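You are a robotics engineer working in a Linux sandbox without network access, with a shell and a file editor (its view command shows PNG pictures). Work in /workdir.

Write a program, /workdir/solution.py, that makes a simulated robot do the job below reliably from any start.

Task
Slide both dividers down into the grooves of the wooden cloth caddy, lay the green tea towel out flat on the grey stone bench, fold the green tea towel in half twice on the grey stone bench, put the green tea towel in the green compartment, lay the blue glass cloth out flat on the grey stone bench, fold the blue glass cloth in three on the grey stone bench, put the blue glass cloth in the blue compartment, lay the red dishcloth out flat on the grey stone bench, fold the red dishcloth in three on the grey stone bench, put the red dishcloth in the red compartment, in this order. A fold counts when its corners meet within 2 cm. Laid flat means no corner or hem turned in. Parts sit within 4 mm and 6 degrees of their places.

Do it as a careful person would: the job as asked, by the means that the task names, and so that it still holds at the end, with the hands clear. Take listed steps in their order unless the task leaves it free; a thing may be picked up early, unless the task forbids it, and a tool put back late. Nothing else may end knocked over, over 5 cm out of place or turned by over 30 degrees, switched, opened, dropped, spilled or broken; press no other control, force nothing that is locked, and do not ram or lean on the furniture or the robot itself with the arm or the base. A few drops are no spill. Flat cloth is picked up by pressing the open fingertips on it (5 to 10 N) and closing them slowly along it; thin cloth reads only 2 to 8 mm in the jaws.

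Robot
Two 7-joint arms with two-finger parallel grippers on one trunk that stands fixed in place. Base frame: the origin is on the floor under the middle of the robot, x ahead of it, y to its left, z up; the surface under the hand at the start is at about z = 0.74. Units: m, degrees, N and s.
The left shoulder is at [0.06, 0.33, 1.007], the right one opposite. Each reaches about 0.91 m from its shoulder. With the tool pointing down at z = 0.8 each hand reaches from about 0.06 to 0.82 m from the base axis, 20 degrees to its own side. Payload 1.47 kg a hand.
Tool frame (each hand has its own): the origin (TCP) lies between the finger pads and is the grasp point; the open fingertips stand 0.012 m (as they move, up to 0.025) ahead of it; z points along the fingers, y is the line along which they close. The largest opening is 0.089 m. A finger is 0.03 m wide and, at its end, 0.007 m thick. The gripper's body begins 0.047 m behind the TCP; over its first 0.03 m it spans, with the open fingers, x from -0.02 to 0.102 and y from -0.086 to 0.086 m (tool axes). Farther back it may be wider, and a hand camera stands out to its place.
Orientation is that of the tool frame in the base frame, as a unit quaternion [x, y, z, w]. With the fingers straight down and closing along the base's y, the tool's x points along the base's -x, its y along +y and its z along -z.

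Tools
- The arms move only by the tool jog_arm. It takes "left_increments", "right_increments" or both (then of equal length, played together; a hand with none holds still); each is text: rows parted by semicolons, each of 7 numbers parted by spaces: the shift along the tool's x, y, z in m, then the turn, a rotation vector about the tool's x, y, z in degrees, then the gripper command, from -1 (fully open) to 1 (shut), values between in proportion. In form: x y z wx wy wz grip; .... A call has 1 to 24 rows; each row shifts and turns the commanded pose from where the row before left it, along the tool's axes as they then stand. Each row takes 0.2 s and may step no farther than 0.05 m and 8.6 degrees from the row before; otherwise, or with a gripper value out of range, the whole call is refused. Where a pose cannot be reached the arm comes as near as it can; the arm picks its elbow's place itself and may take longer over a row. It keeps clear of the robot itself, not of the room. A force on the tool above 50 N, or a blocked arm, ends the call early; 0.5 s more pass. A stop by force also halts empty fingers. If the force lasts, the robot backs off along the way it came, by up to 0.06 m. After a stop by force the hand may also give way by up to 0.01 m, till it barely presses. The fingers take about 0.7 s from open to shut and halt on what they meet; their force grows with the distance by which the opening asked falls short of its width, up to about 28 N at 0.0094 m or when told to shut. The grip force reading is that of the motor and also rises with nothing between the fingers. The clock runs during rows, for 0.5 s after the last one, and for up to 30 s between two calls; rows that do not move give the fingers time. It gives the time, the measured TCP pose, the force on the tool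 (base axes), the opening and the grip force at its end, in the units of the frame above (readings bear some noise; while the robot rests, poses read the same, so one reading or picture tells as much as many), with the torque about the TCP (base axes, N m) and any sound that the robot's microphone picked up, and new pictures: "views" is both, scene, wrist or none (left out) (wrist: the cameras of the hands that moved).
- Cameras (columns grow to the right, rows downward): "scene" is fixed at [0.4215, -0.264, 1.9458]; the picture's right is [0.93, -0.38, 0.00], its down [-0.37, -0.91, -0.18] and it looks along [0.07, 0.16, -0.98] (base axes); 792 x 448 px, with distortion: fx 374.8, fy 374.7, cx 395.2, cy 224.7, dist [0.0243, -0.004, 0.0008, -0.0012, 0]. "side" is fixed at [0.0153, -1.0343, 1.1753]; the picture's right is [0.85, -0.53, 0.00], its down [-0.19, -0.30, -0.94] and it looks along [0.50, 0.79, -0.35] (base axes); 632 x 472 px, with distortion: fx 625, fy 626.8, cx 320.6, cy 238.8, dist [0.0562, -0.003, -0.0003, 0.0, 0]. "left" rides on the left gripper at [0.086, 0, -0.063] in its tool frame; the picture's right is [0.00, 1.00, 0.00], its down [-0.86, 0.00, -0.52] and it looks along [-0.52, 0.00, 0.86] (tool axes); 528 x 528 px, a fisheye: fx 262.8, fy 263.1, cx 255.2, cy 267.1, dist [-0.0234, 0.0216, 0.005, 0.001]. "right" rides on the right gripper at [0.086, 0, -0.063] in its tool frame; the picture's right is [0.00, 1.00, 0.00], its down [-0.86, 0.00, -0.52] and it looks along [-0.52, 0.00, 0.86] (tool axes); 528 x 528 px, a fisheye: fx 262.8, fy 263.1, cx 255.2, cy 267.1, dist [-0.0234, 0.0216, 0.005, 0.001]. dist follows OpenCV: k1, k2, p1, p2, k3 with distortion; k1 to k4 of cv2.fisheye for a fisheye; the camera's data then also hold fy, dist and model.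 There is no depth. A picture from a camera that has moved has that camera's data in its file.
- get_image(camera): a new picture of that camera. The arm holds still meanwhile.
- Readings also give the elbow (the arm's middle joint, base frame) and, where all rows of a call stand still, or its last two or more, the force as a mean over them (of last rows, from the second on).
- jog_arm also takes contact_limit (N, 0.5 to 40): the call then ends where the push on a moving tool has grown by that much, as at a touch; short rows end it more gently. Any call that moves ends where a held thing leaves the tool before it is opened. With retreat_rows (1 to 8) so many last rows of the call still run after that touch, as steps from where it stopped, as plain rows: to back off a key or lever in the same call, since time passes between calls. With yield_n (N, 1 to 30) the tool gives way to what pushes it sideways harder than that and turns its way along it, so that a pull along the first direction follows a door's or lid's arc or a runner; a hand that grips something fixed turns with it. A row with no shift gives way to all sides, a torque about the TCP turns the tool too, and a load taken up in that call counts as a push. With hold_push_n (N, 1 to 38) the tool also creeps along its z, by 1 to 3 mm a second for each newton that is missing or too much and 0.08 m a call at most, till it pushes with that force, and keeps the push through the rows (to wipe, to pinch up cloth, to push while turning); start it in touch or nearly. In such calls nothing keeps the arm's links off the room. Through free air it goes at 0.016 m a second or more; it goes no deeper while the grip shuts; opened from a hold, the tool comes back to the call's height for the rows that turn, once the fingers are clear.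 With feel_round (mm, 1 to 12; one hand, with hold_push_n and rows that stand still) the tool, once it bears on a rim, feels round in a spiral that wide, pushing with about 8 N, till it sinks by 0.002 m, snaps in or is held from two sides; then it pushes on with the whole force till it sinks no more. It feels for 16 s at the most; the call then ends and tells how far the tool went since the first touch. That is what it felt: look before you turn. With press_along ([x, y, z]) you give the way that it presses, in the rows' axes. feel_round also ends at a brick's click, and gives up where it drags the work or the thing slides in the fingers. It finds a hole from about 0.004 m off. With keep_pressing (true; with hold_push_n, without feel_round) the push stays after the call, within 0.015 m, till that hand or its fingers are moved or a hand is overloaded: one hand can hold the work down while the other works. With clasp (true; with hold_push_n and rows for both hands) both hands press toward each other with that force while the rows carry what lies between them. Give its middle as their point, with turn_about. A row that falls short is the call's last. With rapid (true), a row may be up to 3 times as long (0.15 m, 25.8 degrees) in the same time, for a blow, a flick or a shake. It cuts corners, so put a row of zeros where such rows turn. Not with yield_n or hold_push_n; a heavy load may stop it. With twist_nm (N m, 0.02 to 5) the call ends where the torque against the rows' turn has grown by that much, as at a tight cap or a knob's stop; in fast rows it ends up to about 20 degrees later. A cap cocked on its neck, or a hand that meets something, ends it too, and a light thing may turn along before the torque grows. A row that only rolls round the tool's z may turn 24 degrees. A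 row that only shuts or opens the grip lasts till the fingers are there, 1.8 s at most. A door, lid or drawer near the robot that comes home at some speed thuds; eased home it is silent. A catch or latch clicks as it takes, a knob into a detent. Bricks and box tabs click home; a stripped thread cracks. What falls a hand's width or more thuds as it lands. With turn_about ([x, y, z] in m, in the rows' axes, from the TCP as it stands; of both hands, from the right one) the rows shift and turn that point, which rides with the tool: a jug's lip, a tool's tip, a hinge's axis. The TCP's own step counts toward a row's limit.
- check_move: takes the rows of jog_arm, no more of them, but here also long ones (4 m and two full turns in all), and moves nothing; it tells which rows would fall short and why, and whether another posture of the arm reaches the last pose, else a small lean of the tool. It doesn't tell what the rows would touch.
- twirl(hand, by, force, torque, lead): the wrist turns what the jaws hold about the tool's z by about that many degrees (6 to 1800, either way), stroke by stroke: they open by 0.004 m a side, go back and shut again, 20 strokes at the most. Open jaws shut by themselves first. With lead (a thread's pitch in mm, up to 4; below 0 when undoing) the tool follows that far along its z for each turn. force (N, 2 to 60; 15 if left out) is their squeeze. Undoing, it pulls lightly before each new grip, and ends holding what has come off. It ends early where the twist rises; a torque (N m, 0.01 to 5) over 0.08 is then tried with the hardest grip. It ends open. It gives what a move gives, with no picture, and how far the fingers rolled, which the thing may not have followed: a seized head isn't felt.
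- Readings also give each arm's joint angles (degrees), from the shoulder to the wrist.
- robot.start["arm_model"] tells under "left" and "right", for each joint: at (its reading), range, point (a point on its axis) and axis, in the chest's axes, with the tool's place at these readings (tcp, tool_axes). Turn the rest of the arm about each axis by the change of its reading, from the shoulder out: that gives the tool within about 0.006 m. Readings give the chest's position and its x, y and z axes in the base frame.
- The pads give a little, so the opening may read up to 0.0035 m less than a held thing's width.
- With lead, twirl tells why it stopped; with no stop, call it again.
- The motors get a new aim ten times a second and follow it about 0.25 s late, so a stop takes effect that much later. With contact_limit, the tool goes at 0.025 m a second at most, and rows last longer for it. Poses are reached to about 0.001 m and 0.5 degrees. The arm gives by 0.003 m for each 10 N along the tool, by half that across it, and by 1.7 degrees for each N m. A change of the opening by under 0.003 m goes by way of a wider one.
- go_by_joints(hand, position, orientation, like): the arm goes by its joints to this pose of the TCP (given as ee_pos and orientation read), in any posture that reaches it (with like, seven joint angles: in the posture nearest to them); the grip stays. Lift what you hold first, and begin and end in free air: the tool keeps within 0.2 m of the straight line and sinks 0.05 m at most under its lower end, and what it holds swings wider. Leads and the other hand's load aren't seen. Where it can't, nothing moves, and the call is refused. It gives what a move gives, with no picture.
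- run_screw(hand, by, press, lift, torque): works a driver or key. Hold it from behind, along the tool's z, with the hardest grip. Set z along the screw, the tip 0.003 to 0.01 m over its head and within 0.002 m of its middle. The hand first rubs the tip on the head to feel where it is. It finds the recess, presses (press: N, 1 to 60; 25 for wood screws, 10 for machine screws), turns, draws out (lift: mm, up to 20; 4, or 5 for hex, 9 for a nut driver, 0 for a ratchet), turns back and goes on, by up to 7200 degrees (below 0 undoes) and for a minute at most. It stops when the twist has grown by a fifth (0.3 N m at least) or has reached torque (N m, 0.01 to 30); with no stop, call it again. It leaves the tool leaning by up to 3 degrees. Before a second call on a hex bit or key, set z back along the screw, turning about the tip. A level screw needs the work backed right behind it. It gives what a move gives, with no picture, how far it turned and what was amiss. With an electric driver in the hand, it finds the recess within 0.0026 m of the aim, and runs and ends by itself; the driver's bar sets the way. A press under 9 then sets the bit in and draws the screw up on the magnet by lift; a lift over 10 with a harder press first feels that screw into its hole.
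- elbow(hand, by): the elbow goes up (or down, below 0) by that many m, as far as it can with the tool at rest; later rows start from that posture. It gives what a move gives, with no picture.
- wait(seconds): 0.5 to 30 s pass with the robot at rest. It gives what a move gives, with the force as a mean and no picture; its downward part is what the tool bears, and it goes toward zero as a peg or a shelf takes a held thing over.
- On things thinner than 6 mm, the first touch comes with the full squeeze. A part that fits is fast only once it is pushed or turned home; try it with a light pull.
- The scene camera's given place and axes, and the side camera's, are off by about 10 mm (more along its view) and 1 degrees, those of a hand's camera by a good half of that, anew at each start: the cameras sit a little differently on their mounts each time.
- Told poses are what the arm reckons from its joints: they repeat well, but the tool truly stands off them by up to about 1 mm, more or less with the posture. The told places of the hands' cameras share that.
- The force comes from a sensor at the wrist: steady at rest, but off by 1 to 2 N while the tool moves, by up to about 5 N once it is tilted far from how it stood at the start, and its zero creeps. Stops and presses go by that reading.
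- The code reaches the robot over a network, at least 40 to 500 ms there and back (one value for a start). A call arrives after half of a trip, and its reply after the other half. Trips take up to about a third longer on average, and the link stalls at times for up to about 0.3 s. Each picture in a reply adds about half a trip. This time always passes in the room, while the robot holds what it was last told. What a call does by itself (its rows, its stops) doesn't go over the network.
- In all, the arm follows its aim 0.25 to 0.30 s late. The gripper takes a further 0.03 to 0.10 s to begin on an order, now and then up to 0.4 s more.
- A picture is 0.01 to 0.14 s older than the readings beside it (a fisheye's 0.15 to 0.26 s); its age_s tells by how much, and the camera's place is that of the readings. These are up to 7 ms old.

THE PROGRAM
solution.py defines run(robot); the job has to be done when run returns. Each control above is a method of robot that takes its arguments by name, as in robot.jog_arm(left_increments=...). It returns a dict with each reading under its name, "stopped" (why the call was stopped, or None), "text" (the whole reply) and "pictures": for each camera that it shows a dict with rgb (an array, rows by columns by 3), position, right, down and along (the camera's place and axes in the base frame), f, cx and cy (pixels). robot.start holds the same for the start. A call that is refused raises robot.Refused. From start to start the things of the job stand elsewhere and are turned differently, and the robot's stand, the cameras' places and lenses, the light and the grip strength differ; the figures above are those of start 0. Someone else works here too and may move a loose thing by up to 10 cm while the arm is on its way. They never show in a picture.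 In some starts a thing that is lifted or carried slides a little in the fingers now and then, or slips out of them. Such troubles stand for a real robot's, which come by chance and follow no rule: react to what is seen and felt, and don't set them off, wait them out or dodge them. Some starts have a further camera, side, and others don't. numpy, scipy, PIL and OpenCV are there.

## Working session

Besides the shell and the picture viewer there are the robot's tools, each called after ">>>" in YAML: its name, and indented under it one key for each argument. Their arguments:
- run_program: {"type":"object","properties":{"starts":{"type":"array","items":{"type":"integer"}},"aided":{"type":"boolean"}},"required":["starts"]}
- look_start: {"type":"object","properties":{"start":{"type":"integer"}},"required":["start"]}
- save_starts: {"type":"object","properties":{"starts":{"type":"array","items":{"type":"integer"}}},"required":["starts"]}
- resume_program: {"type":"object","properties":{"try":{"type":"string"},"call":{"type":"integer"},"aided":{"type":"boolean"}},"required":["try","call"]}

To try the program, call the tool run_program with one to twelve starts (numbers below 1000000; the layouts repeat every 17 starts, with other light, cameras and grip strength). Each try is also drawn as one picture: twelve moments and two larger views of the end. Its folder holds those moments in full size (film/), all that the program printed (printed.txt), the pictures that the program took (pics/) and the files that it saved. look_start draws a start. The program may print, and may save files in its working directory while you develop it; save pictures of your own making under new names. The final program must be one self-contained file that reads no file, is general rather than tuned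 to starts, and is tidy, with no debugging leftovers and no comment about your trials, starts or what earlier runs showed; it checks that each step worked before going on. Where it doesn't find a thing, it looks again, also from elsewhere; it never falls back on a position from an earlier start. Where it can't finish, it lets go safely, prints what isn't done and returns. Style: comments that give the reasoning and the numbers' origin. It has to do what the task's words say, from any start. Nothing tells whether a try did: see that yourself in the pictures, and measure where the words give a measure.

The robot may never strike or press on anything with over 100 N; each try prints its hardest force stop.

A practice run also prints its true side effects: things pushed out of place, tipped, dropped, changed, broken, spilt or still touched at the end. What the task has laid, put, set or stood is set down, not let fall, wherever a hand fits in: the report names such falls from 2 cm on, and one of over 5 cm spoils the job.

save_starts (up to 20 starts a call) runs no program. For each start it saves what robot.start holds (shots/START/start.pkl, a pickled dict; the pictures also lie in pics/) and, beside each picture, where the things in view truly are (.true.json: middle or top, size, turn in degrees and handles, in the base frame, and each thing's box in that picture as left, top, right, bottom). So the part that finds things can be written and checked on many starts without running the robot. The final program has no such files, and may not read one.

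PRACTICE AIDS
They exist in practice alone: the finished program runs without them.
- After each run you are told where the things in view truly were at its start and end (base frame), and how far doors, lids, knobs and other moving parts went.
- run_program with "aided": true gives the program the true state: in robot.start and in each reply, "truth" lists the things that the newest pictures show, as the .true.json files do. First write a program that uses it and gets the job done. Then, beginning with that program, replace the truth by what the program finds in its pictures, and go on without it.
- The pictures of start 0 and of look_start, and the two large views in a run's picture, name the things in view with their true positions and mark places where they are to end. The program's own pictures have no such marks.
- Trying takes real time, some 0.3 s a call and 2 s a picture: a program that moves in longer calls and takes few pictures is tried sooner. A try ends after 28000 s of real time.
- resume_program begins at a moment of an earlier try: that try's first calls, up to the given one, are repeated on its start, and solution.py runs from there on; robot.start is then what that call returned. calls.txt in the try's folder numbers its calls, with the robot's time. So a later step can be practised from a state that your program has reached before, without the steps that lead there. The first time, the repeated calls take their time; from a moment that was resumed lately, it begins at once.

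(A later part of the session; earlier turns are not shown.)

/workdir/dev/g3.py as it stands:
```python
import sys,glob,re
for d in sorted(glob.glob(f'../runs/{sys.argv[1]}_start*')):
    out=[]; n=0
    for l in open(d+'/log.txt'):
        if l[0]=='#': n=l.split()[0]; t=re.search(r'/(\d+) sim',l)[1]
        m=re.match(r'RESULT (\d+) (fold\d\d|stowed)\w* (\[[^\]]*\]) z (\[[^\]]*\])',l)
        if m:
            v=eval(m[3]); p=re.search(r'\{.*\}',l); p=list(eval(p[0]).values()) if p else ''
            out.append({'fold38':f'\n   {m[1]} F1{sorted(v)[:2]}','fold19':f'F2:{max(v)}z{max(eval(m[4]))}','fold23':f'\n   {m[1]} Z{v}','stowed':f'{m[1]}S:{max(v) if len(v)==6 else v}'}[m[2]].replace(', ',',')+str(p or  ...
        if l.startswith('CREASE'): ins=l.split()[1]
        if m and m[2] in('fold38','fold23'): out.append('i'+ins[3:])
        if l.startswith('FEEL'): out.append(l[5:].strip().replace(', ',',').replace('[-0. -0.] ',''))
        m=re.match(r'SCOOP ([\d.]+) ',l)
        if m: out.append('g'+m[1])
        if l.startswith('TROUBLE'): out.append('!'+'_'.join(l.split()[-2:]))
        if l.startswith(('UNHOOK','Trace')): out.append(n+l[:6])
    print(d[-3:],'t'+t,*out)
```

>>> run_program:
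  starts: [131,132,133,134,135,136,137,138,139,140,141,142]
  aided: true

```text
start 131: the program ran to its end; ended at 1473 s after 653 calls; force stops 0; side effects: none; picture: runs/044_start131/film.png
truly, at the start (base frame, m): wooden cloth caddy middle [0.474, -0.321, 0.765], turned -97.0 degrees; caddy divider middle [0.457, -0.551, 0.766], turned 3.0 degrees; caddy divider middle [0.46, -0.595, 0.766], turned 3.0 degrees; green tea towel middle [0.721, 0.303, 0.762], its own corners [[0.644, 0.341, 0.741], [0.691, 0.212, 0.741], [0.763, 0.341, 0.804], [0.754, 0.438, 0.742]], 24% lying open; grey stone bench top [0.512, -0.4, 0.74], turned -90.0 degrees; green compartment top [0.592, -0.336, 0.745], turned -97.0 degrees; blue glass cloth middle [0.295, 0.266, 0.755], its own corners [[0.373, 0.281, 0.741], [0.387, 0.24, 0.749], [0.223, 0.206, 0.697], [0.328, 0.233, 0.757]], 28% lying open; blue compartment top [0.446, -0.317, 0.745], turned -97.0 degrees; red dishcloth middle [0.476, 0.263, 0.761], its own corners [[0.506, 0.3, 0.741], [0.521, 0.171, 0.757], [0.5, 0.252, 0.796], [0.45, 0.361, 0.741]], 27% lying open; red compartment top [0.328, -0.302, 0.745], turned -97.0 degrees; pink tray middle [0.458, -0.573, 0.749], turned -87.0 degrees
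truly, at the end (base frame, m): wooden cloth caddy middle [0.473, -0.317, 0.765], turned -97.0 degrees; caddy divider middle [0.503, -0.321, 0.767], turned 83.0 degrees; caddy divider middle [0.386, -0.305, 0.767], turned 83.0 degrees; green tea towel middle [0.594, -0.338, 0.749], its own corners [[0.519, -0.418, 0.751], [0.523, -0.419, 0.754], [0.525, -0.428, 0.746], [0.523, -0.428, 0.756]], 26% lying open; grey stone bench top [0.512, -0.4, 0.74], turned -90.0 degrees; green compartment top [0.591, -0.331, 0.745], turned -97.0 degrees; blue glass cloth middle [0.444, -0.32, 0.748], its own corners [[0.392, -0.438, 0.746], [0.464, -0.437, 0.749], [0.491, -0.2, 0.752], [0.433, -0.194, 0.746]], 38% lying open; blue compartment top [0.444, -0.314, 0.745], turned -97.0 degrees; red dishcloth middle [0.33, -0.303, 0.75], its own corners [[0.361, -0.187, 0.751], [0.318, -0.172, 0.746], [0.26, -0.412, 0.749], [0.35, -0.427, 0.751]], 37% lying open; red compartment top [0.326, -0.299, 0.745], turned -97.0 degrees; pink tray middle [0.458, -0.571, 0.749], turned -87.0 degrees
Done.

start 132: the program ran to its end; ended at 3456 s after 1429 calls; force stops 0; side effects: none; picture: runs/044_start132/film.png
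truly, at the start (base frame, m): wooden cloth caddy middle [0.588, -0.175, 0.765], turned -94.0 degrees; caddy divider middle [0.512, -0.485, 0.766], turned -4.0 degrees; caddy divider middle [0.509, -0.529, 0.766], turned -4.0 degrees; green tea towel middle [0.828, 0.322, 0.764], its own corners [[0.732, 0.35, 0.751], [0.791, 0.249, 0.741], [0.854, 0.267, 0.748], [0.86, 0.455, 0.741]], 22% lying open; grey stone bench top [0.612, -0.35, 0.74], turned -90.0 degrees; green compartment top [0.707, -0.184, 0.745], turned -94.0 degrees; blue glass cloth middle [0.405, 0.293, 0.759], its own corners [[0.485, 0.313, 0.741], [0.485, 0.259, 0.761], [0.315, 0.223, 0.741], [0.444, 0.26, 0.767]], 27% lying open; blue compartment top [0.56, -0.173, 0.745], turned -94.0 degrees; red dishcloth middle [0.575, 0.32, 0.754], its own corners [[0.592, 0.349, 0.741], [0.635, 0.254, 0.741], [0.452, 0.327, 0.749], [0.577, 0.446, 0.741]], 41% lying open; red compartment top [0.441, -0.164, 0.745], turned -94.0 degrees; pink tray middle [0.511, -0.507, 0.749], turned -94.0 degrees
truly, at the end (base frame, m): wooden cloth caddy middle [0.585, -0.18, 0.765], turned -93.0 degrees; caddy divider middle [0.617, -0.183, 0.767], turned 87.0 degrees; caddy divider middle [0.498, -0.174, 0.767], turned 87.0 degrees; green tea towel middle [0.704, -0.184, 0.749], its own corners [[0.757, -0.273, 0.754], [0.755, -0.275, 0.753], [0.754, -0.293, 0.754], [0.75, -0.292, 0.746]], 27% lying open; grey stone bench top [0.612, -0.35, 0.74], turned -90.0 degrees; green compartment top [0.704, -0.187, 0.745], turned -93.0 degrees; blue glass cloth middle [0.708, 0.333, 0.754], its own corners [[0.766, 0.299, 0.767], [0.711, 0.272, 0.756], [0.571, 0.263, 0.741], [0.671, 0.292, 0.768]], 28% lying open; blue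 compartment top [0.557, -0.178, 0.745], turned -93.0 degrees; red dishcloth middle [0.646, 0.229, 0.751], its own corners [[0.495, 0.203, 0.745], [0.643, 0.182, 0.741], [0.806, 0.303, 0.751], [0.636, 0.275, 0.747]], 40% lying open; red compartment top [0.438, -0.171, 0.745], turned -93.0 degrees; pink tray middle [0.511, -0.506, 0.749], turned -93.0 degrees
Not done: folding and stowing the blue cloth, folding and stowing the red cloth ().

start 133: the program ran to its end; ended at 1330 s after 625 calls; force stops 0; side effects: none; picture: runs/044_start133/film.png
truly, at the start (base frame, m): wooden cloth caddy middle [0.495, -0.319, 0.765], turned -84.0 degrees; caddy divider middle [0.437, -0.546, 0.766], turned -1.0 degrees; caddy divider middle [0.436, -0.59, 0.766], turned -1.0 degrees; green tea towel middle [0.721, 0.304, 0.77], its own corners [[0.635, 0.351, 0.741], [0.68, 0.237, 0.741], [0.752, 0.226, 0.795], [0.793, 0.411, 0.746]], 21% lying open; grey stone bench top [0.512, -0.4, 0.74], turned -90.0 degrees; green compartment top [0.613, -0.307, 0.745], turned -84.0 degrees; blue glass cloth middle [0.27, 0.293, 0.748], its own corners [[0.359, 0.316, 0.744], [0.328, 0.227, 0.741], [0.224, 0.225, 0.711], [0.186, 0.308, 0.714]], 34% lying open; blue compartment top [0.467, -0.322, 0.745], turned -84.0 degrees; red dishcloth middle [0.478, 0.296, 0.756], its own corners [[0.493, 0.309, 0.741], [0.517, 0.197, 0.763], [0.432, 0.228, 0.741], [0.449, 0.422, 0.741]], 35% lying open; red compartment top [0.348, -0.334, 0.745], turned -84.0 degrees; pink tray middle [0.437, -0.568, 0.749], turned -91.0 degrees
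truly, at the end (base frame, m): wooden cloth caddy middle [0.494, -0.323, 0.765], turned -84.0 degrees; caddy divider middle [0.526, -0.32, 0.767], turned -84.0 degrees; caddy divider middle [0.407, -0.331, 0.767], turned -84.0 degrees; green tea towel middle [0.612, -0.315, 0.749], its own corners [[0.685, -0.395, 0.751], [0.684, -0.403, 0.751], [0.682, -0.408, 0.747], [0.677, -0.408, 0.746]], 27% lying open; grey stone bench top [0.512, -0.4, 0.74], turned -90.0 degrees; green compartment top [0.613, -0.31, 0.745], turned -84.0 degrees; blue glass cloth middle [0.462, -0.333, 0.749], its own corners [[0.447, -0.466, 0.746], [0.514, -0.444, 0.749], [0.473, -0.204, 0.755], [0.413, -0.219, 0.746]], 37% lying open; blue compartment top [0.466, -0.326, 0.745], turned -84.0 degrees; red dishcloth middle [0.348, -0.357, 0.751], its own corners [[0.339, -0.486, 0.764], [0.29, -0.248, 0.746], [0.331, -0.23, 0.758], [0.31, -0.409, 0.746]], 35% lying open; red compartment top [0.348, -0.339, 0.745], turned -84.0 degrees; pink tray middle [0.437, -0.57, 0.749], turned -90.0 degrees
Done.

start 134: the program ran to its end; ended at 1751 s after 810 calls; force stops 0; side effects: none; picture: runs/044_start134/film.png
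truly, at the start (base frame, m): wooden cloth caddy middle [0.64, -0.311, 0.765], turned -82.0 degrees; caddy divider middle [0.51, -0.553, 0.766], turned 0.0 degrees; caddy divider middle [0.51, -0.597, 0.766], turned 0.0 degrees; green tea towel middle [0.818, 0.333, 0.761], its own corners [[0.72, 0.327, 0.741], [0.796, 0.243, 0.744], [0.845, 0.403, 0.788], [0.794, 0.469, 0.741]], 25% lying open; grey stone bench top [0.612, -0.4, 0.74], turned -90.0 degrees; green compartment top [0.758, -0.294, 0.745], turned -82.0 degrees; blue glass cloth middle [0.383, 0.23, 0.759], its own corners [[0.444, 0.271, 0.741], [0.47, 0.24, 0.753], [0.314, 0.137, 0.742], [0.428, 0.216, 0.769]], 25% lying open; blue compartment top [0.612, -0.316, 0.745], turned -82.0 degrees; red dishcloth middle [0.572, 0.242, 0.754], its own corners [[0.575, 0.26, 0.741], [0.637, 0.157, 0.751], [0.512, 0.173, 0.741], [0.542, 0.369, 0.741]], 40% lying open; red compartment top [0.494, -0.333, 0.745], turned -82.0 degrees
truly, at the end (base frame, m): wooden cloth caddy middle [0.642, -0.311, 0.765], turned -82.0 degrees; caddy divider middle [0.673, -0.306, 0.767], turned -82.0 degrees; caddy divider middle [0.554, -0.323, 0.767], turned -82.0 degrees; green tea towel middle [0.768, -0.301, 0.75], its own corners [[0.834, -0.391, 0.748], [0.832, -0.385, 0.75], [0.828, -0.403, 0.747], [0.832, -0.398, 0.747]], 26% lying open; grey stone bench top [0.612, -0.4, 0.74], turned -90.0 degrees; green compartment top [0.759, -0.294, 0.745], turned -82.0 degrees; blue glass cloth middle [0.608, -0.312, 0.748], its own corners [[0.558, -0.194, 0.75], [0.599, -0.437, 0.746], [0.663, -0.427, 0.759], [0.612, -0.188, 0.752]], 39% lying open; blue compartment top [0.613, -0.315, 0.745], turned -82.0 degrees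; red dishcloth middle [0.497, -0.333, 0.749], its own corners [[0.474, -0.464, 0.746], [0.549, -0.439, 0.755], [0.512, -0.204, 0.759], [0.459, -0.216, 0.746]], 37% lying open; red compartment top [0.496, -0.332, 0.745], turned -82.0 degrees; pink tray middle [0.51, -0.575, 0.749], turned -90.0 degrees
Done.

start 135: the program ran to its end; ended at 3836 s after 2051 calls; force stops 0; side effects: none; picture: runs/044_start135/film.png
truly, at the start (base frame, m): wooden cloth caddy middle [0.418, -0.272, 0.765], turned -179.0 degrees; caddy divider middle [0.445, -0.553, 0.766], turned -3.0 degrees; caddy divider middle [0.442, -0.597, 0.766], turned -3.0 degrees; green tea towel middle [0.714, 0.254, 0.761], its own corners [[0.643, 0.314, 0.742], [0.655, 0.179, 0.743], [0.769, 0.198, 0.756], [0.764, 0.388, 0.743]], 24% lying open; grey stone bench top [0.512, -0.4, 0.74], turned -90.0 degrees; green compartment top [0.42, -0.391, 0.745], turned -179.0 degrees; blue glass cloth middle [0.275, 0.226, 0.758], its own corners [[0.343, 0.28, 0.744], [0.374, 0.246, 0.759], [0.221, 0.141, 0.741], [0.297, 0.235, 0.789]], 29% lying open; blue compartment top [0.418, -0.244, 0.745], turned -179.0 degrees; red dishcloth middle [0.499, 0.241, 0.757], its own corners [[0.475, 0.244, 0.741], [0.522, 0.2, 0.741], [0.405, 0.172, 0.741], [0.457, 0.371, 0.741]], 38% lying open; red compartment top [0.416, -0.125, 0.745], turned -179.0 degrees
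truly, at the end (base frame, m): wooden cloth caddy middle [0.526, -0.171, 0.765], turned 148.0 degrees; caddy divider middle [0.508, -0.198, 0.767], turned -32.0 degrees; caddy divider middle [0.568, -0.101, 0.767], turned -30.0 degrees; green tea towel middle [0.714, 0.254, 0.761], its own corners [[0.643, 0.314, 0.742], [0.655, 0.179, 0.743], [0.769, 0.198, 0.756], [0.764, 0.388, 0.743]], 24% lying open; grey stone bench top [0.512, -0.4, 0.74], turned -90.0 degrees; green compartment top [0.463, -0.273, 0.745], turned 148.0 degrees; blue glass cloth middle [0.275, 0.226, 0.758], its own corners [[0.343, 0.28, 0.744], [0.374, 0.246, 0.759], [0.221, 0.141, 0.741], [0.297, 0.235, 0.789]], 29% lying open; blue compartment top [0.541, -0.147, 0.745], turned 148.0 degrees; red dishcloth middle [0.499, 0.241, 0.757], its own corners [[0.475, 0.244, 0.741], [0.522, 0.2, 0.741], [0.405, 0.172, 0.741], [0.457, 0.371, 0.741]], 38% lying open; red compartment top [0.603, -0.046, 0.745], turned 148.0 degrees
Not done: setting the dividers, folding and stowing the green cloth, folding and stowing the blue cloth, folding and stowing the red cloth (a divider would not go into its grooves).

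start 136: the program ran to its end; ended at 2075 s after 898 calls; force stops 0; side effects: none; picture: runs/044_start136/film.png
truly, at the start (base frame, m): wooden cloth caddy middle [0.546, -0.203, 0.765], turned -163.0 degrees; caddy divider middle [0.486, -0.534, 0.766], turned -7.0 degrees; caddy divider middle [0.48, -0.578, 0.766], turned -7.0 degrees; green tea towel middle [0.763, 0.3, 0.764], its own corners [[0.704, 0.357, 0.743], [0.692, 0.221, 0.741], [0.823, 0.194, 0.78], [0.838, 0.417, 0.741]], 24% lying open; grey stone bench top [0.562, -0.4, 0.74], turned -90.0 degrees; green compartment top [0.58, -0.317, 0.745], turned -163.0 degrees; blue glass cloth middle [0.341, 0.208, 0.757], its own corners [[0.416, 0.229, 0.741], [0.42, 0.175, 0.761], [0.259, 0.141, 0.732], [0.378, 0.173, 0.763]], 28% lying open; blue compartment top [0.537, -0.176, 0.745], turned -163.0 degrees; red dishcloth middle [0.529, 0.288, 0.757], its own corners [[0.539, 0.296, 0.741], [0.503, 0.258, 0.741], [0.513, 0.356, 0.755], [0.588, 0.328, 0.741]], 21% lying open; red compartment top [0.504, -0.062, 0.745], turned -163.0 degrees; pink tray middle [0.483, -0.556, 0.749], turned -97.0 degrees
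truly, at the end (base frame, m): wooden cloth caddy middle [0.547, -0.2, 0.765], turned -164.0 degrees; caddy divider middle [0.556, -0.229, 0.767], turned 16.0 degrees; caddy divider middle [0.523, -0.115, 0.767], turned 16.0 degrees; green tea towel middle [0.576, -0.318, 0.749], its own corners [[0.463, -0.292, 0.754], [0.47, -0.293, 0.757], [0.467, -0.292, 0.746], [0.466, -0.286, 0.749]], 27% lying open; grey stone bench top [0.562, -0.4, 0.74], turned -90.0 degrees; green compartment top [0.58, -0.315, 0.745], turned -164.0 degrees; blue glass cloth middle [0.543, -0.179, 0.748], its own corners [[0.639, -0.094, 0.749], [0.674, -0.181, 0.755], [0.439, -0.248, 0.746], [0.408, -0.17, 0.749]], 39% lying open; blue compartment top [0.539, -0.173, 0.745], turned -164.0 degrees; red dishcloth middle [0.507, -0.056, 0.749], its own corners [[0.4, -0.125, 0.749], [0.385, -0.066, 0.764], [0.61, 0.016, 0.749], [0.632, -0.052, 0.747]], 37% lying open; red compartment top [0.506, -0.059, 0.745], turned -164.0 degrees
Done.

start 137: the program ran to its end; ended at 3139 s after 1389 calls; force stops 0; side effects: none; picture: runs/044_start137/film.png
truly, at the start (base frame, m): wooden cloth caddy middle [0.595, -0.265, 0.765], turned 76.0 degrees; caddy divider middle [0.586, -0.548, 0.766], turned 5.0 degrees; caddy divider middle [0.59, -0.592, 0.766], turned 5.0 degrees; green tea towel middle [0.837, 0.264, 0.765], its own corners [[0.737, 0.308, 0.741], [0.782, 0.184, 0.741], [0.878, 0.181, 0.743], [0.867, 0.36, 0.753]], 22% lying open; grey stone bench top [0.612, -0.4, 0.74], turned -90.0 degrees; green compartment top [0.479, -0.237, 0.745], turned 76.0 degrees; blue glass cloth middle [0.405, 0.259, 0.758], its own corners [[0.474, 0.296, 0.741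], [0.473, 0.211, 0.741], [0.319, 0.181, 0.741], [0.45, 0.27, 0.767]], 27% lying open; blue compartment top [0.622, -0.272, 0.745], turned 76.0 degrees; red dishcloth middle [0.582, 0.325, 0.755], its own corners [[0.579, 0.332, 0.741], [0.631, 0.251, 0.759], [0.476, 0.242, 0.741], [0.53, 0.45, 0.741]], 45% lying open; red compartment top [0.738, -0.3, 0.745], turned 76.0 degrees
truly, at the end (base frame, m): wooden cloth caddy middle [0.6, -0.266, 0.765], turned 76.0 degrees; caddy divider middle [0.57, -0.259, 0.767], turned 76.0 degrees; caddy divider middle [0.685, -0.287, 0.767], turned 76.0 degrees; green tea towel middle [0.488, -0.238, 0.749], its own corners [[0.528, -0.335, 0.753], [0.525, -0.332, 0.764], [0.525, -0.35, 0.746], [0.525, -0.353, 0.749]], 27% lying open; grey stone bench top [0.612, -0.4, 0.74], turned -90.0 degrees; green compartment top [0.485, -0.238, 0.745], turned 76.0 degrees; blue glass cloth middle [0.631, -0.275, 0.749], its own corners [[0.634, -0.145, 0.76], [0.573, -0.374, 0.756], [0.627, -0.411, 0.749], [0.696, -0.172, 0.749]], 37% lying open; blue compartment top [0.628, -0.273, 0.745], turned 76.0 degrees; red dishcloth middle [0.757, -0.303, 0.749], its own corners [[0.827, -0.194, 0.748], [0.758, -0.181, 0.749], [0.716, -0.42, 0.754], [0.744, -0.428, 0.746]], 38% lying open; red compartment top [0.744, -0.301, 0.745], turned 76.0 degrees; pink tray middle [0.588, -0.571, 0.749], turned -85.0 degrees
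Done.

start 138: the program ran to its end; ended at 3902 s after 1735 calls; force stops 0; side effects: none; picture: runs/044_start138/film.png
truly, at the start (base frame, m): wooden cloth caddy middle [0.461, -0.295, 0.765], turned 90.0 degrees; caddy divider middle [0.52, -0.551, 0.766], turned 12.0 degrees; caddy divider middle [0.529, -0.593, 0.766], turned 12.0 degrees; green tea towel middle [0.717, 0.273, 0.762], its own corners [[0.648, 0.32, 0.743], [0.676, 0.197, 0.741], [0.795, 0.207, 0.742], [0.763, 0.397, 0.741]], 23% lying open; grey stone bench top [0.512, -0.4, 0.74], turned -90.0 degrees; green compartment top [0.342, -0.295, 0.745], turned 90.0 degrees; blue glass cloth middle [0.308, 0.249, 0.758], its own corners [[0.37, 0.306, 0.741], [0.386, 0.256, 0.747], [0.249, 0.162, 0.741], [0.334, 0.256, 0.772]], 26% lying open; blue compartment top [0.49, -0.296, 0.745], turned 90.0 degrees; red dishcloth middle [0.471, 0.232, 0.755], its own corners [[0.48, 0.26, 0.741], [0.53, 0.171, 0.759], [0.366, 0.25, 0.779], [0.49, 0.351, 0.741]], 38% lying open; red compartment top [0.609, -0.296, 0.745], turned 90.0 degrees; pink tray middle [0.525, -0.572, 0.749], turned -78.0 degrees
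truly, at the end (base frame, m): wooden cloth caddy middle [0.46, -0.303, 0.765], turned 90.0 degrees; caddy divider middle [0.429, -0.302, 0.767], turned 90.0 degrees; caddy divider middle [0.548, -0.302, 0.767], turned 89.0 degrees; green tea towel middle [0.337, -0.3, 0.749], its own corners [[0.393, -0.391, 0.753], [0.395, -0.389, 0.751], [0.394, -0.404, 0.749], [0.392, -0.404, 0.747]], 27% lying open; grey stone bench top [0.512, -0.4, 0.74], turned -90.0 degrees; green compartment top [0.341, -0.302, 0.745], turned 90.0 degrees; blue glass cloth middle [0.498, -0.303, 0.748], its own corners [[0.481, -0.177, 0.76], [0.475, -0.416, 0.758], [0.534, -0.434, 0.748], [0.543, -0.186, 0.746]], 39% lying open; blue compartment top [0.489, -0.303, 0.745], turned 90.0 degrees; red dishcloth middle [0.616, -0.304, 0.749], its own corners [[0.663, -0.182, 0.748], [0.649, -0.428, 0.756], [0.59, -0.424, 0.753], [0.612, -0.18, 0.755]], 38% lying open; red compartment top [0.608, -0.303, 0.745], turned 90.0 degrees; pink tray middle [0.524, -0.57, 0.749], turned -77.0 degrees
Done.

start 139: the program ran to its end; ended at 3113 s after 1396 calls; force stops 0; side effects: none; picture: runs/044_start139/film.png
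truly, at the start (base frame, m): wooden cloth caddy middle [0.539, -0.272, 0.765], turned -99.0 degrees; caddy divider middle [0.508, -0.55, 0.766], turned -5.0 degrees; caddy divider middle [0.504, -0.594, 0.766], turned -5.0 degrees; green tea towel middle [0.714, 0.261, 0.763], its own corners [[0.647, 0.316, 0.741], [0.677, 0.18, 0.741], [0.743, 0.218, 0.752], [0.753, 0.372, 0.742]], 21% lying open; grey stone bench top [0.512, -0.4, 0.74], turned -90.0 degrees; green compartment top [0.657, -0.291, 0.745], turned -99.0 degrees; blue glass cloth middle [0.283, 0.278, 0.757], its own corners [[0.347, 0.325, 0.741], [0.383, 0.277, 0.756], [0.248, 0.159, 0.743], [0.284, 0.267, 0.766]], 32% lying open; blue compartment top [0.511, -0.267, 0.745], turned -99.0 degrees; red dishcloth middle [0.467, 0.277, 0.757], its own corners [[0.469, 0.296, 0.741], [0.544, 0.195, 0.749], [0.459, 0.266, 0.788], [0.427, 0.405, 0.741]], 39% lying open; red compartment top [0.394, -0.248, 0.745], turned -99.0 degrees
truly, at the end (base frame, m): wooden cloth caddy middle [0.54, -0.275, 0.765], turned -98.0 degrees; caddy divider middle [0.571, -0.28, 0.767], turned 82.0 degrees; caddy divider middle [0.452, -0.264, 0.767], turned 82.0 degrees; green tea towel middle [0.658, -0.298, 0.749], its own corners [[0.587, -0.389, 0.763], [0.598, -0.383, 0.746], [0.595, -0.377, 0.764], [0.593, -0.381, 0.766]], 26% lying open; grey stone bench top [0.512, -0.4, 0.74], turned -90.0 degrees; green compartment top [0.658, -0.291, 0.745], turned -98.0 degrees; blue glass cloth middle [0.506, -0.271, 0.75], its own corners [[0.55, -0.143, 0.756], [0.542, -0.386, 0.75], [0.458, -0.399, 0.746], [0.472, -0.152, 0.748]], 37% lying open; blue compartment top [0.511, -0.271, 0.745], turned -98.0 degrees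; red dishcloth middle [0.39, -0.266, 0.749], its own corners [[0.378, -0.134, 0.757], [0.342, -0.365, 0.764], [0.408, -0.396, 0.75], [0.43, -0.15, 0.746]], 38% lying open; red compartment top [0.393, -0.255, 0.745], turned -98.0 degrees
Done.

start 140: the program ran to its end; ended at 2742 s after 1246 calls; force stops 0; side effects: none; picture: runs/044_start140/film.png
truly, at the start (base frame, m): wooden cloth caddy middle [0.514, -0.204, 0.765], turned -96.0 degrees; caddy divider middle [0.446, -0.486, 0.766], turned -17.0 degrees; caddy divider middle [0.433, -0.528, 0.766], turned -17.0 degrees; green tea towel middle [0.715, 0.341, 0.763], its own corners [[0.653, 0.382, 0.741], [0.676, 0.249, 0.741], [0.752, 0.361, 0.803], [0.71, 0.458, 0.742]], 23% lying open; grey stone bench top [0.512, -0.35, 0.74], turned -90.0 degrees; green compartment top [0.632, -0.216, 0.745], turned -96.0 degrees; blue glass cloth middle [0.307, 0.288, 0.757], its own corners [[0.38, 0.331, 0.741], [0.399, 0.271, 0.756], [0.244, 0.196, 0.741], [0.3, 0.298, 0.792]], 30% lying open; blue compartment top [0.486, -0.201, 0.745], turned -96.0 degrees; red dishcloth middle [0.468, 0.406, 0.755], its own corners [[0.479, 0.438, 0.741], [0.536, 0.312, 0.747], [0.414, 0.352, 0.753], [0.451, 0.536, 0.741]], 37% lying open; red compartment top [0.367, -0.189, 0.745], turned -96.0 degrees; pink tray middle [0.439, -0.507, 0.749], turned -107.0 degrees
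truly, at the end (base frame, m): wooden cloth caddy middle [0.511, -0.21, 0.765], turned -97.0 degrees; caddy divider middle [0.543, -0.213, 0.767], turned -97.0 degrees; caddy divider middle [0.424, -0.199, 0.767], turned -97.0 degrees; green tea towel middle [0.624, -0.227, 0.75], its own corners [[0.654, -0.333, 0.746], [0.667, -0.334, 0.755], [0.673, -0.33, 0.755], [0.671, -0.321, 0.756]], 26% lying open; grey stone bench top [0.512, -0.35, 0.74], turned -90.0 degrees; green compartment top [0.63, -0.224, 0.745], turned -97.0 degrees; blue glass cloth middle [0.478, -0.204, 0.748], its own corners [[0.465, -0.078, 0.753], [0.431, -0.317, 0.756], [0.494, -0.332, 0.746], [0.524, -0.086, 0.746]], 39% lying open; blue compartment top [0.483, -0.207, 0.745], turned -97.0 degrees; red dishcloth middle [0.363, -0.178, 0.749], its own corners [[0.411, -0.057, 0.747], [0.349, -0.057, 0.755], [0.322, -0.293, 0.774], [0.376, -0.303, 0.747]], 39% lying open; red compartment top [0.365, -0.192, 0.745], turned -97.0 degrees; pink tray middle [0.439, -0.508, 0.749], turned -107.0 degrees
Done.

start 141: the program ran to its end; ended at 3565 s after 1488 calls; force stops 0; side effects: none; picture: runs/044_start141/film.png
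truly, at the start (base frame, m): wooden cloth caddy middle [0.522, -0.198, 0.765], turned 106.0 degrees; caddy divider middle [0.533, -0.502, 0.766], turned -19.0 degrees; caddy divider middle [0.519, -0.544, 0.766], turned -19.0 degrees; green tea towel middle [0.721, 0.4, 0.76], its own corners [[0.648, 0.442, 0.741], [0.69, 0.303, 0.741], [0.733, 0.48, 0.76], [0.727, 0.558, 0.741]], 27% lying open; grey stone bench top [0.512, -0.35, 0.74], turned -90.0 degrees; green compartment top [0.408, -0.231, 0.745], turned 106.0 degrees; blue glass cloth middle [0.279, 0.34, 0.755], its own corners [[0.365, 0.368, 0.746], [0.378, 0.306, 0.757], [0.219, 0.259, 0.706], [0.281, 0.346, 0.792]], 31% lying open; blue compartment top [0.55, -0.19, 0.745], turned 106.0 degrees; red dishcloth middle [0.471, 0.318, 0.757], its own corners [[0.473, 0.344, 0.741], [0.531, 0.257, 0.756], [0.381, 0.288, 0.741], [0.437, 0.415, 0.741]], 32% lying open; red compartment top [0.664, -0.157, 0.745], turned 106.0 degrees
truly, at the end (base frame, m): wooden cloth caddy middle [0.523, -0.203, 0.765], turned 105.0 degrees; caddy divider middle [0.493, -0.211, 0.767], turned -75.0 degrees; caddy divider middle [0.609, -0.182, 0.767], turned -75.0 degrees; green tea towel middle [0.411, -0.232, 0.75], its own corners [[0.489, -0.322, 0.749], [0.485, -0.319, 0.747], [0.485, -0.301, 0.767], [0.485, -0.313, 0.753]], 26% lying open; grey stone bench top [0.512, -0.35, 0.74], turned -90.0 degrees; green compartment top [0.408, -0.234, 0.745], turned 105.0 degrees; blue glass cloth middle [0.549, -0.198, 0.749], its own corners [[0.544, -0.328, 0.746], [0.496, -0.086, 0.746], [0.548, -0.066, 0.755], [0.613, -0.3, 0.753]], 38% lying open; blue compartment top [0.551, -0.196, 0.745], turned 105.0 degrees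; red dishcloth middle [0.403, 0.28, 0.753], its own corners [[0.44, 0.236, 0.741], [0.298, 0.317, 0.741], [0.291, 0.305, 0.752], [0.46, 0.296, 0.741]], 39% lying open; red compartment top [0.666, -0.165, 0.745], turned 105.0 degrees; pink tray middle [0.527, -0.52, 0.749], turned -109.0 degrees
Not done: folding and stowing the red cloth ().

start 142: the program ran to its end; ended at 3344 s after 1667 calls; force stops 0; side effects: none; picture: runs/044_start142/film.png
truly, at the start (base frame, m): wooden cloth caddy middle [0.544, -0.365, 0.765], turned -95.0 degrees; caddy divider middle [0.508, -0.602, 0.766], turned -5.0 degrees; caddy divider middle [0.504, -0.646, 0.766], turned -5.0 degrees; green tea towel middle [0.768, 0.199, 0.765], its own corners [[0.683, 0.252, 0.741], [0.722, 0.14, 0.741], [0.815, 0.123, 0.823], [0.811, 0.316, 0.747]], 22% lying open; grey stone bench top [0.562, -0.45, 0.74], turned -90.0 degrees; green compartment top [0.662, -0.375, 0.745], turned -95.0 degrees; blue glass cloth middle [0.326, 0.271, 0.748], its own corners [[0.412, 0.311, 0.753], [0.428, 0.25, 0.761], [0.278, 0.172, 0.741], [0.223, 0.301, 0.682]], 37% lying open; blue compartment top [0.515, -0.363, 0.745], turned -95.0 degrees; red dishcloth middle [0.533, 0.182, 0.757], its own corners [[0.525, 0.192, 0.741], [0.592, 0.088, 0.744], [0.539, 0.206, 0.777], [0.531, 0.306, 0.741]], 35% lying open; red compartment top [0.396, -0.353, 0.745], turned -95.0 degrees
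truly, at the end (base frame, m): wooden cloth caddy middle [0.546, -0.366, 0.765], turned -94.0 degrees; caddy divider middle [0.578, -0.369, 0.767], turned -94.0 degrees; caddy divider middle [0.458, -0.359, 0.767], turned -94.0 degrees; green tea towel middle [0.668, -0.376, 0.749], its own corners [[0.601, -0.474, 0.748], [0.596, -0.462, 0.746], [0.605, -0.464, 0.758], [0.6, -0.464, 0.751]], 26% lying open; grey stone bench top [0.562, -0.45, 0.74], turned -90.0 degrees; green compartment top [0.665, -0.374, 0.745], turned -94.0 degrees; blue glass cloth middle [0.52, -0.361, 0.748], its own corners [[0.501, -0.235, 0.746], [0.558, -0.242, 0.757], [0.544, -0.483, 0.758], [0.481, -0.481, 0.746]], 39% lying open; blue compartment top [0.518, -0.364, 0.745], turned -94.0 degrees; red dishcloth middle [0.4, -0.35, 0.749], its own corners [[0.387, -0.223, 0.748], [0.438, -0.229, 0.75], [0.424, -0.47, 0.764], [0.347, -0.468, 0.747]], 38% lying open; red compartment top [0.399, -0.355, 0.745], turned -94.0 degrees; pink tray middle [0.506, -0.622, 0.749], turned -95.0 degrees
Done.
```

```bash
cd /workdir/dev; python3 g3.py 044 | cut -c1-200; python3 f1.py 044 | sed 's/, /,/g; s/044_start//' | cut -c1-130; grep -h RAGGED ../runs/044*/log.txt | tr '\n' ' ' | sed 's/RAGGED/|/g'
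```

```text
131 t3030 
   293 F1[8,15] i18 g2.6 F2:20z15 g4.3 378S:13 
   485 Z[67,71,-1,0] i18 g3.6 529S:[71,58,11,2] 
   609 Z[68,86,-1,-1] i18 g3.6 652S:[45,91,-9,-2]
132 t6510 !its_grooves !measured_one !was_found !its_grooves !its_grooves 
   299 F1[7,13] i18 g2.8 F2:16z14 g4.4 382S:22 !measured_one #469UNHOOK #524UNHOOK #574UNHOOK #628UNHOOK #677UNHOOK !come_apart #767UNHOOK #811UNHOOK #858UNHOOK #906UNHOOK #956UNHOOK !come_apart !that
133 t2902 
   186 F1[3,5] i18 g2.8 F2:9z7 g4.6 270S:16 
   383 Z[67,67,2,7] i18 g3.2 427S:[70,62,12,6] 
   579 Z[62,48,2,3] i18 g3.8 624S:[24,-42,79,15]
134 t3535 !the_fingers 
   226 F1[6,10] i18 g2.9 F2:10z9 g4.3 307S:19 
   628 Z[54,66,9,11] i18 g3.6 671S:[54,65,4,2] 
   766 Z[71,65,6,4] i18 g3.6 809S:[77,54,17,6]
135 t4290 !its_grooves !its_grooves !its_grooves !its_grooves !its_grooves !its_grooves !its_grooves !its_grooves !its_grooves !its_grooves !its_grooves !its_grooves !its_grooves !its_grooves !its_gro
136 t3794 
   250 F1[5,9] i18 g2.8 F2:25z23 g4.6 338S:12 
   465 Z[67,72,-6,0] i18 !out_crooked 
   541 Z[94,87,-2,-1] i18 g3.5 585S:[93,84,-8,-7] 
   856 Z[68,67,-1,15] i18 g3.5 897S:[61,71,5,1]
137 t5487 
   306 F1[3,13] i18 g2.9 F2:24z23 g4.4 389S:26 
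   659 Z[83,65,10,5] i18 !out_crooked 
   995 Z[88,70,20,8] i18 !out_crooked 
   1195 Z[61,69,14,13] i18 g3.5 1237S:[67,62,9,21] 
   1345 Z[69,42,13,5] i18 g3.5 1388S:[70,29,5,-1]
138 t6376 
   274 F1[11,27] i18 !not_meet 
   355 F1[5,15] i18 g2.8 F2:12z5 g4.4 437S:16 
   652 Z[60,61,10,5] i18 !out_crooked 
   746 Z[71,72,8,-1] i18 g7.6 !the_fingers 
   1011 Z[56,64,12,9] i18 g3.7 1053S:[62,60,7,16] 
   1535 Z[72,63,6,-7] i18 !out_crooked 
   1605 Z[73,73,4,6] i18 !out_crooked 
   1689 Z[70,64,2,8] i18 g3.7 1734S:[51,59,2,0]
139 t5552 !measured_one 
   909 F1[4,29] i18 g3.0 F2:32z18 g4.4 994S:21 
   1103 Z[75,79,19,5] i18 g3.7 1149S:[78,84,13,16] 
   1352 Z[65,78,5,12] i18 g3.7 1395S:[54,69,10,23]
140 t5133 
   292 F1[14,61] i18 g3.0 F2:46z19 !out_crooked 
   728 F1[9,18] i18 g2.7 F2:22z14 g4.6 810S:23 
   948 Z[39,64,-4,0] i18 !out_crooked 
   1047 Z[65,65,1,-5] i18 g3.4 1089S:[60,64,0,7] 
   1203 Z[73,63,9,8] i18 g3.4 1245S:[61,55,8,-3]
141 t6501 !the_fingers 
   571 F1[22,28] i18 g2.7 F2:34z17 g6.8 !the_fingers !the_fingers !the_fingers 
   946 F1[20,77] i18 g2.7 F2:74z7 g12.4 !the_fingers 
   1191 F1[7,31] i18 g2.7 F2:14z11 g4.4 1273S:28 
   1418 Z[69,65,1,9] i18 g3.2 1460S:[74,55,11,7]
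142 t5780 !measured_one 
   551 F1[7,12] i18 g9.9 !the_fingers 
   746 F1[33,38] i18 !not_meet 
   993 F1[7,15] i18 g2.9 F2:16z13 g4.4 1089S:15 
   1280 Z[68,67,10,9] i18 !out_crooked 
   1376 Z[63,62,4,0] i18 g3.5 1425S:[57,63,3,-2] 
   1612 Z[64,76,3,2] i18 g3.5 1666S:[51,77,0,-7]
131 293 F1 R (6,5,1,0) L (8,-3,12,0) ex [14,3] len [134,380,135,388] | z[2,0,2,10] [270,382,265,379]
      334 fold19 3d 20 plan 13 [[-4,7],[1,1],[4,-1],[-2,-6]] [0,0,0,15] [7,5] [194,138,199,133]
      378 stowed 3d 13 plan 11 [[4,3],[-4,-4],[-4,0],[4,1]] [0,5,8,10] None None
132 299 F1 R (6,1,11,0) L (-1,-7,5,5) ex [2,0] len [130,378,128,383] | z[0,0,6,0] [273,373,272,385]
      339 fold19 3d 16 plan 15 [[8,-2],[-3,-1],[-7,1],[1,3]] [1,3,4,14] [5,7] [194,132,193,138]
      382 stowed 3d 22 plan 19 [[9,-4],[-9,0],[10,0],[-9,3]] [0,7,8,9] None None
133 186 F1 R (-5,-1,0,0) L (0,2,3,1) ex [10,-1] len [131,382,129,388] | z[0,0,0,2] [271,377,272,388]
      226 fold19 3d 9 plan 7 [[-2,-2],[0,-2],[4,0],[0,4]] [1,3,5,7] [6,6] [196,135,194,139]
      270 stowed 3d 16 plan 15 [[4,-5],[4,0],[0,2],[-8,4]] [0,1,5,5] None None
134 226 F1 R (-6,-8,3,0) L (6,0,1,0) ex [6,6] len [134,381,137,382] | z[0,0,0,0] [256,377,268,379]
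      263 fold19 3d 10 plan 8 [[0,2],[0,-3],[4,3],[-2,-3]] [0,2,8,9] [4,2] [190,134,194,133]
      307 stowed 3d 19 plan 19 [[4,0],[8,-5],[-2,3],[-10,2]] [1,1,2,4] None None
136 250 F1 R (5,0,1,0) L (7,-4,3,0) ex [9,7] len [134,384,137,382] | z[0,0,7,0] [269,375,272,379]
      293 fold19 3d 25 plan 13 [[2,2],[0,-6],[4,-1],[-6,6]] [0,3,7,23] [3,4] [183,136,192,136]
      338 stowed 3d 12 plan 9 [[0,1],[-1,-5],[4,1],[-2,4]] [0,3,8,11] None None
137 306 F1 R (-3,-1,0,0) L (6,-5,10,0) ex [10,6] len [135,382,139,387] | z[6,11,7,0] [269,382,272,385]
      345 fold19 3d 24 plan 15 [[-1,4],[-6,0],[9,-3],[-2,-1]] [0,5,13,23] [6,9] [194,142,193,134]
      389 stowed 3d 26 plan 21 [[-7,-2],[-10,-2],[8,0],[10,4]] [0,3,7,18] None None
138 274 F1 R (5,8,5,0) L (13,-22,8,0) ex [4,0] len [132,382,129,374] | z[0,15,4,2] [273,375,269,379]
138 355 F1 R (5,0,2,1) L (5,-8,12,0) ex [8,-3] len [129,382,130,384] | z[0,11,0,0] [271,376,264,377]
      392 fold19 3d 12 plan 12 [[-1,4],[-7,-3],[5,-4],[3,2]] [0,1,3,5] [6,6] [193,135,197,136]
      437 stowed 3d 16 plan 15 [[-7,2],[-7,0],[8,-2],[6,0]] [1,3,5,7] None None
139 909 F1 R (-2,-3,0,0) L (23,13,11,0) ex [8,5] len [137,381,134,387] | z[6,17,4,0] [271,382,266,378]
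      950 fold19 3d 32 plan 29 [[4,4],[6,1],[5,7],[-16,-13]] [0,0,8,18] [0,1] [189,131,188,134]
      994 stowed 3d 21 plan 14 [[0,5],[7,-6],[-5,1],[-2,0]] [0,17,18,20] None None
140 292 F1 R (12,5,7,3) L (37,48,2,0) ex [11,3] len [137,378,131,388] | z[0,15,0,7] [271,378,269,376]
      333 fold19 3d 46 plan 45 [[8,-2],[4,11],[12,9],[-24,-18]] [2,5,12,19] [2,5] [181,135,196,138]
140 728 F1 R (6,8,18,3) L (8,-3,3,1) ex [6,-2] len [128,382,131,385] | z[0,12,0,3] [262,379,270,381]
      767 fold19 3d 22 plan 17 [[3,0],[1,-7],[-1,-3],[-2,10]] [0,1,3,14] [7,7] [185,135,197,138]
      810 stowed 3d 23 plan 21 [[5,-12],[4,1],[-1,7],[-9,4]] [0,9,9,10] None None
141 571 F1 R (5,-21,6,2) L (25,6,12,0) ex [-4,3] len [131,373,135,375] | z[8,12,0,0] [266,372,271,379]
      610 fold19 3d 34 plan 30 [[-10,10],[-1,-14],[3,16],[9,-13]] [0,6,8,17] [2,5] [189,130,193,134]
141 946 F1 R (-13,-14,6,0) L (49,59,5,0) ex [11,3] len [136,389,132,387] | z[6,10,2,0] [270,381,270,379]
      985 fold19 3d 74 plan 74 [[-38,28],[18,-20],[14,-6],[6,-2]] [0,3,4,7] [6,4] [186,135,199,135]
141 1191 F1 R (-5,-5,7,5) L (-14,-11,25,0) ex [6,1] len [134,377,131,389] | z[1,0,12,19] [262,381,269,376]
      1230 fold19 3d 14 plan 9 [[-1,-3],[-1,0],[4,-3],[-1,5]] [0,4,10,11] [1,1] [183,127,185,134]
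      1273 stowed 3d 28 plan 21 [[-5,3],[-9,-1],[1,1],[12,-2]] [1,3,7,21] None None
142 551 F1 R (5,10,7,3) L (6,3,1,0) ex [5,-1] len [126,386,130,378] | z[10,8,0,0] [270,374,267,383]
142 746 F1 R (32,7,7,6) L (-11,-36,8,0) ex [2,6] len [140,374,128,375] | z[2,0,0,1] [264,377,267,366]
142 993 F1 R (7,10,12,3) L (-5,4,2,0) ex [7,5] len [136,388,132,381] | z[0,3,0,12] [270,382,263,373]
      1040 fold19 3d 16 plan 13 [[3,-5],[-4,3],[-6,3],[6,-1]] [2,10,13,13] [3,0] [185,132,190,130]
      1089 stowed 3d 15 plan 13 [[-4,-5],[8,1],[-2,-1],[-2,4]] [0,2,5,12] None None
| 0.095 0.076 | 0.086 0.116 | 0.081 0.17 | 0.107 0.062 | 0.107 0.08 | 0.104 0.07 | 0.122 0.271 | 0.123 0.073 | 0.067 0.053 | 0.143 0.158 | 0.152 0.063 | 0.185 0.064 | 0.156 0.158 | 0.055 0.174 | 0.11 0.071 | 0.174 0.188 | 0.131 0.113 
```

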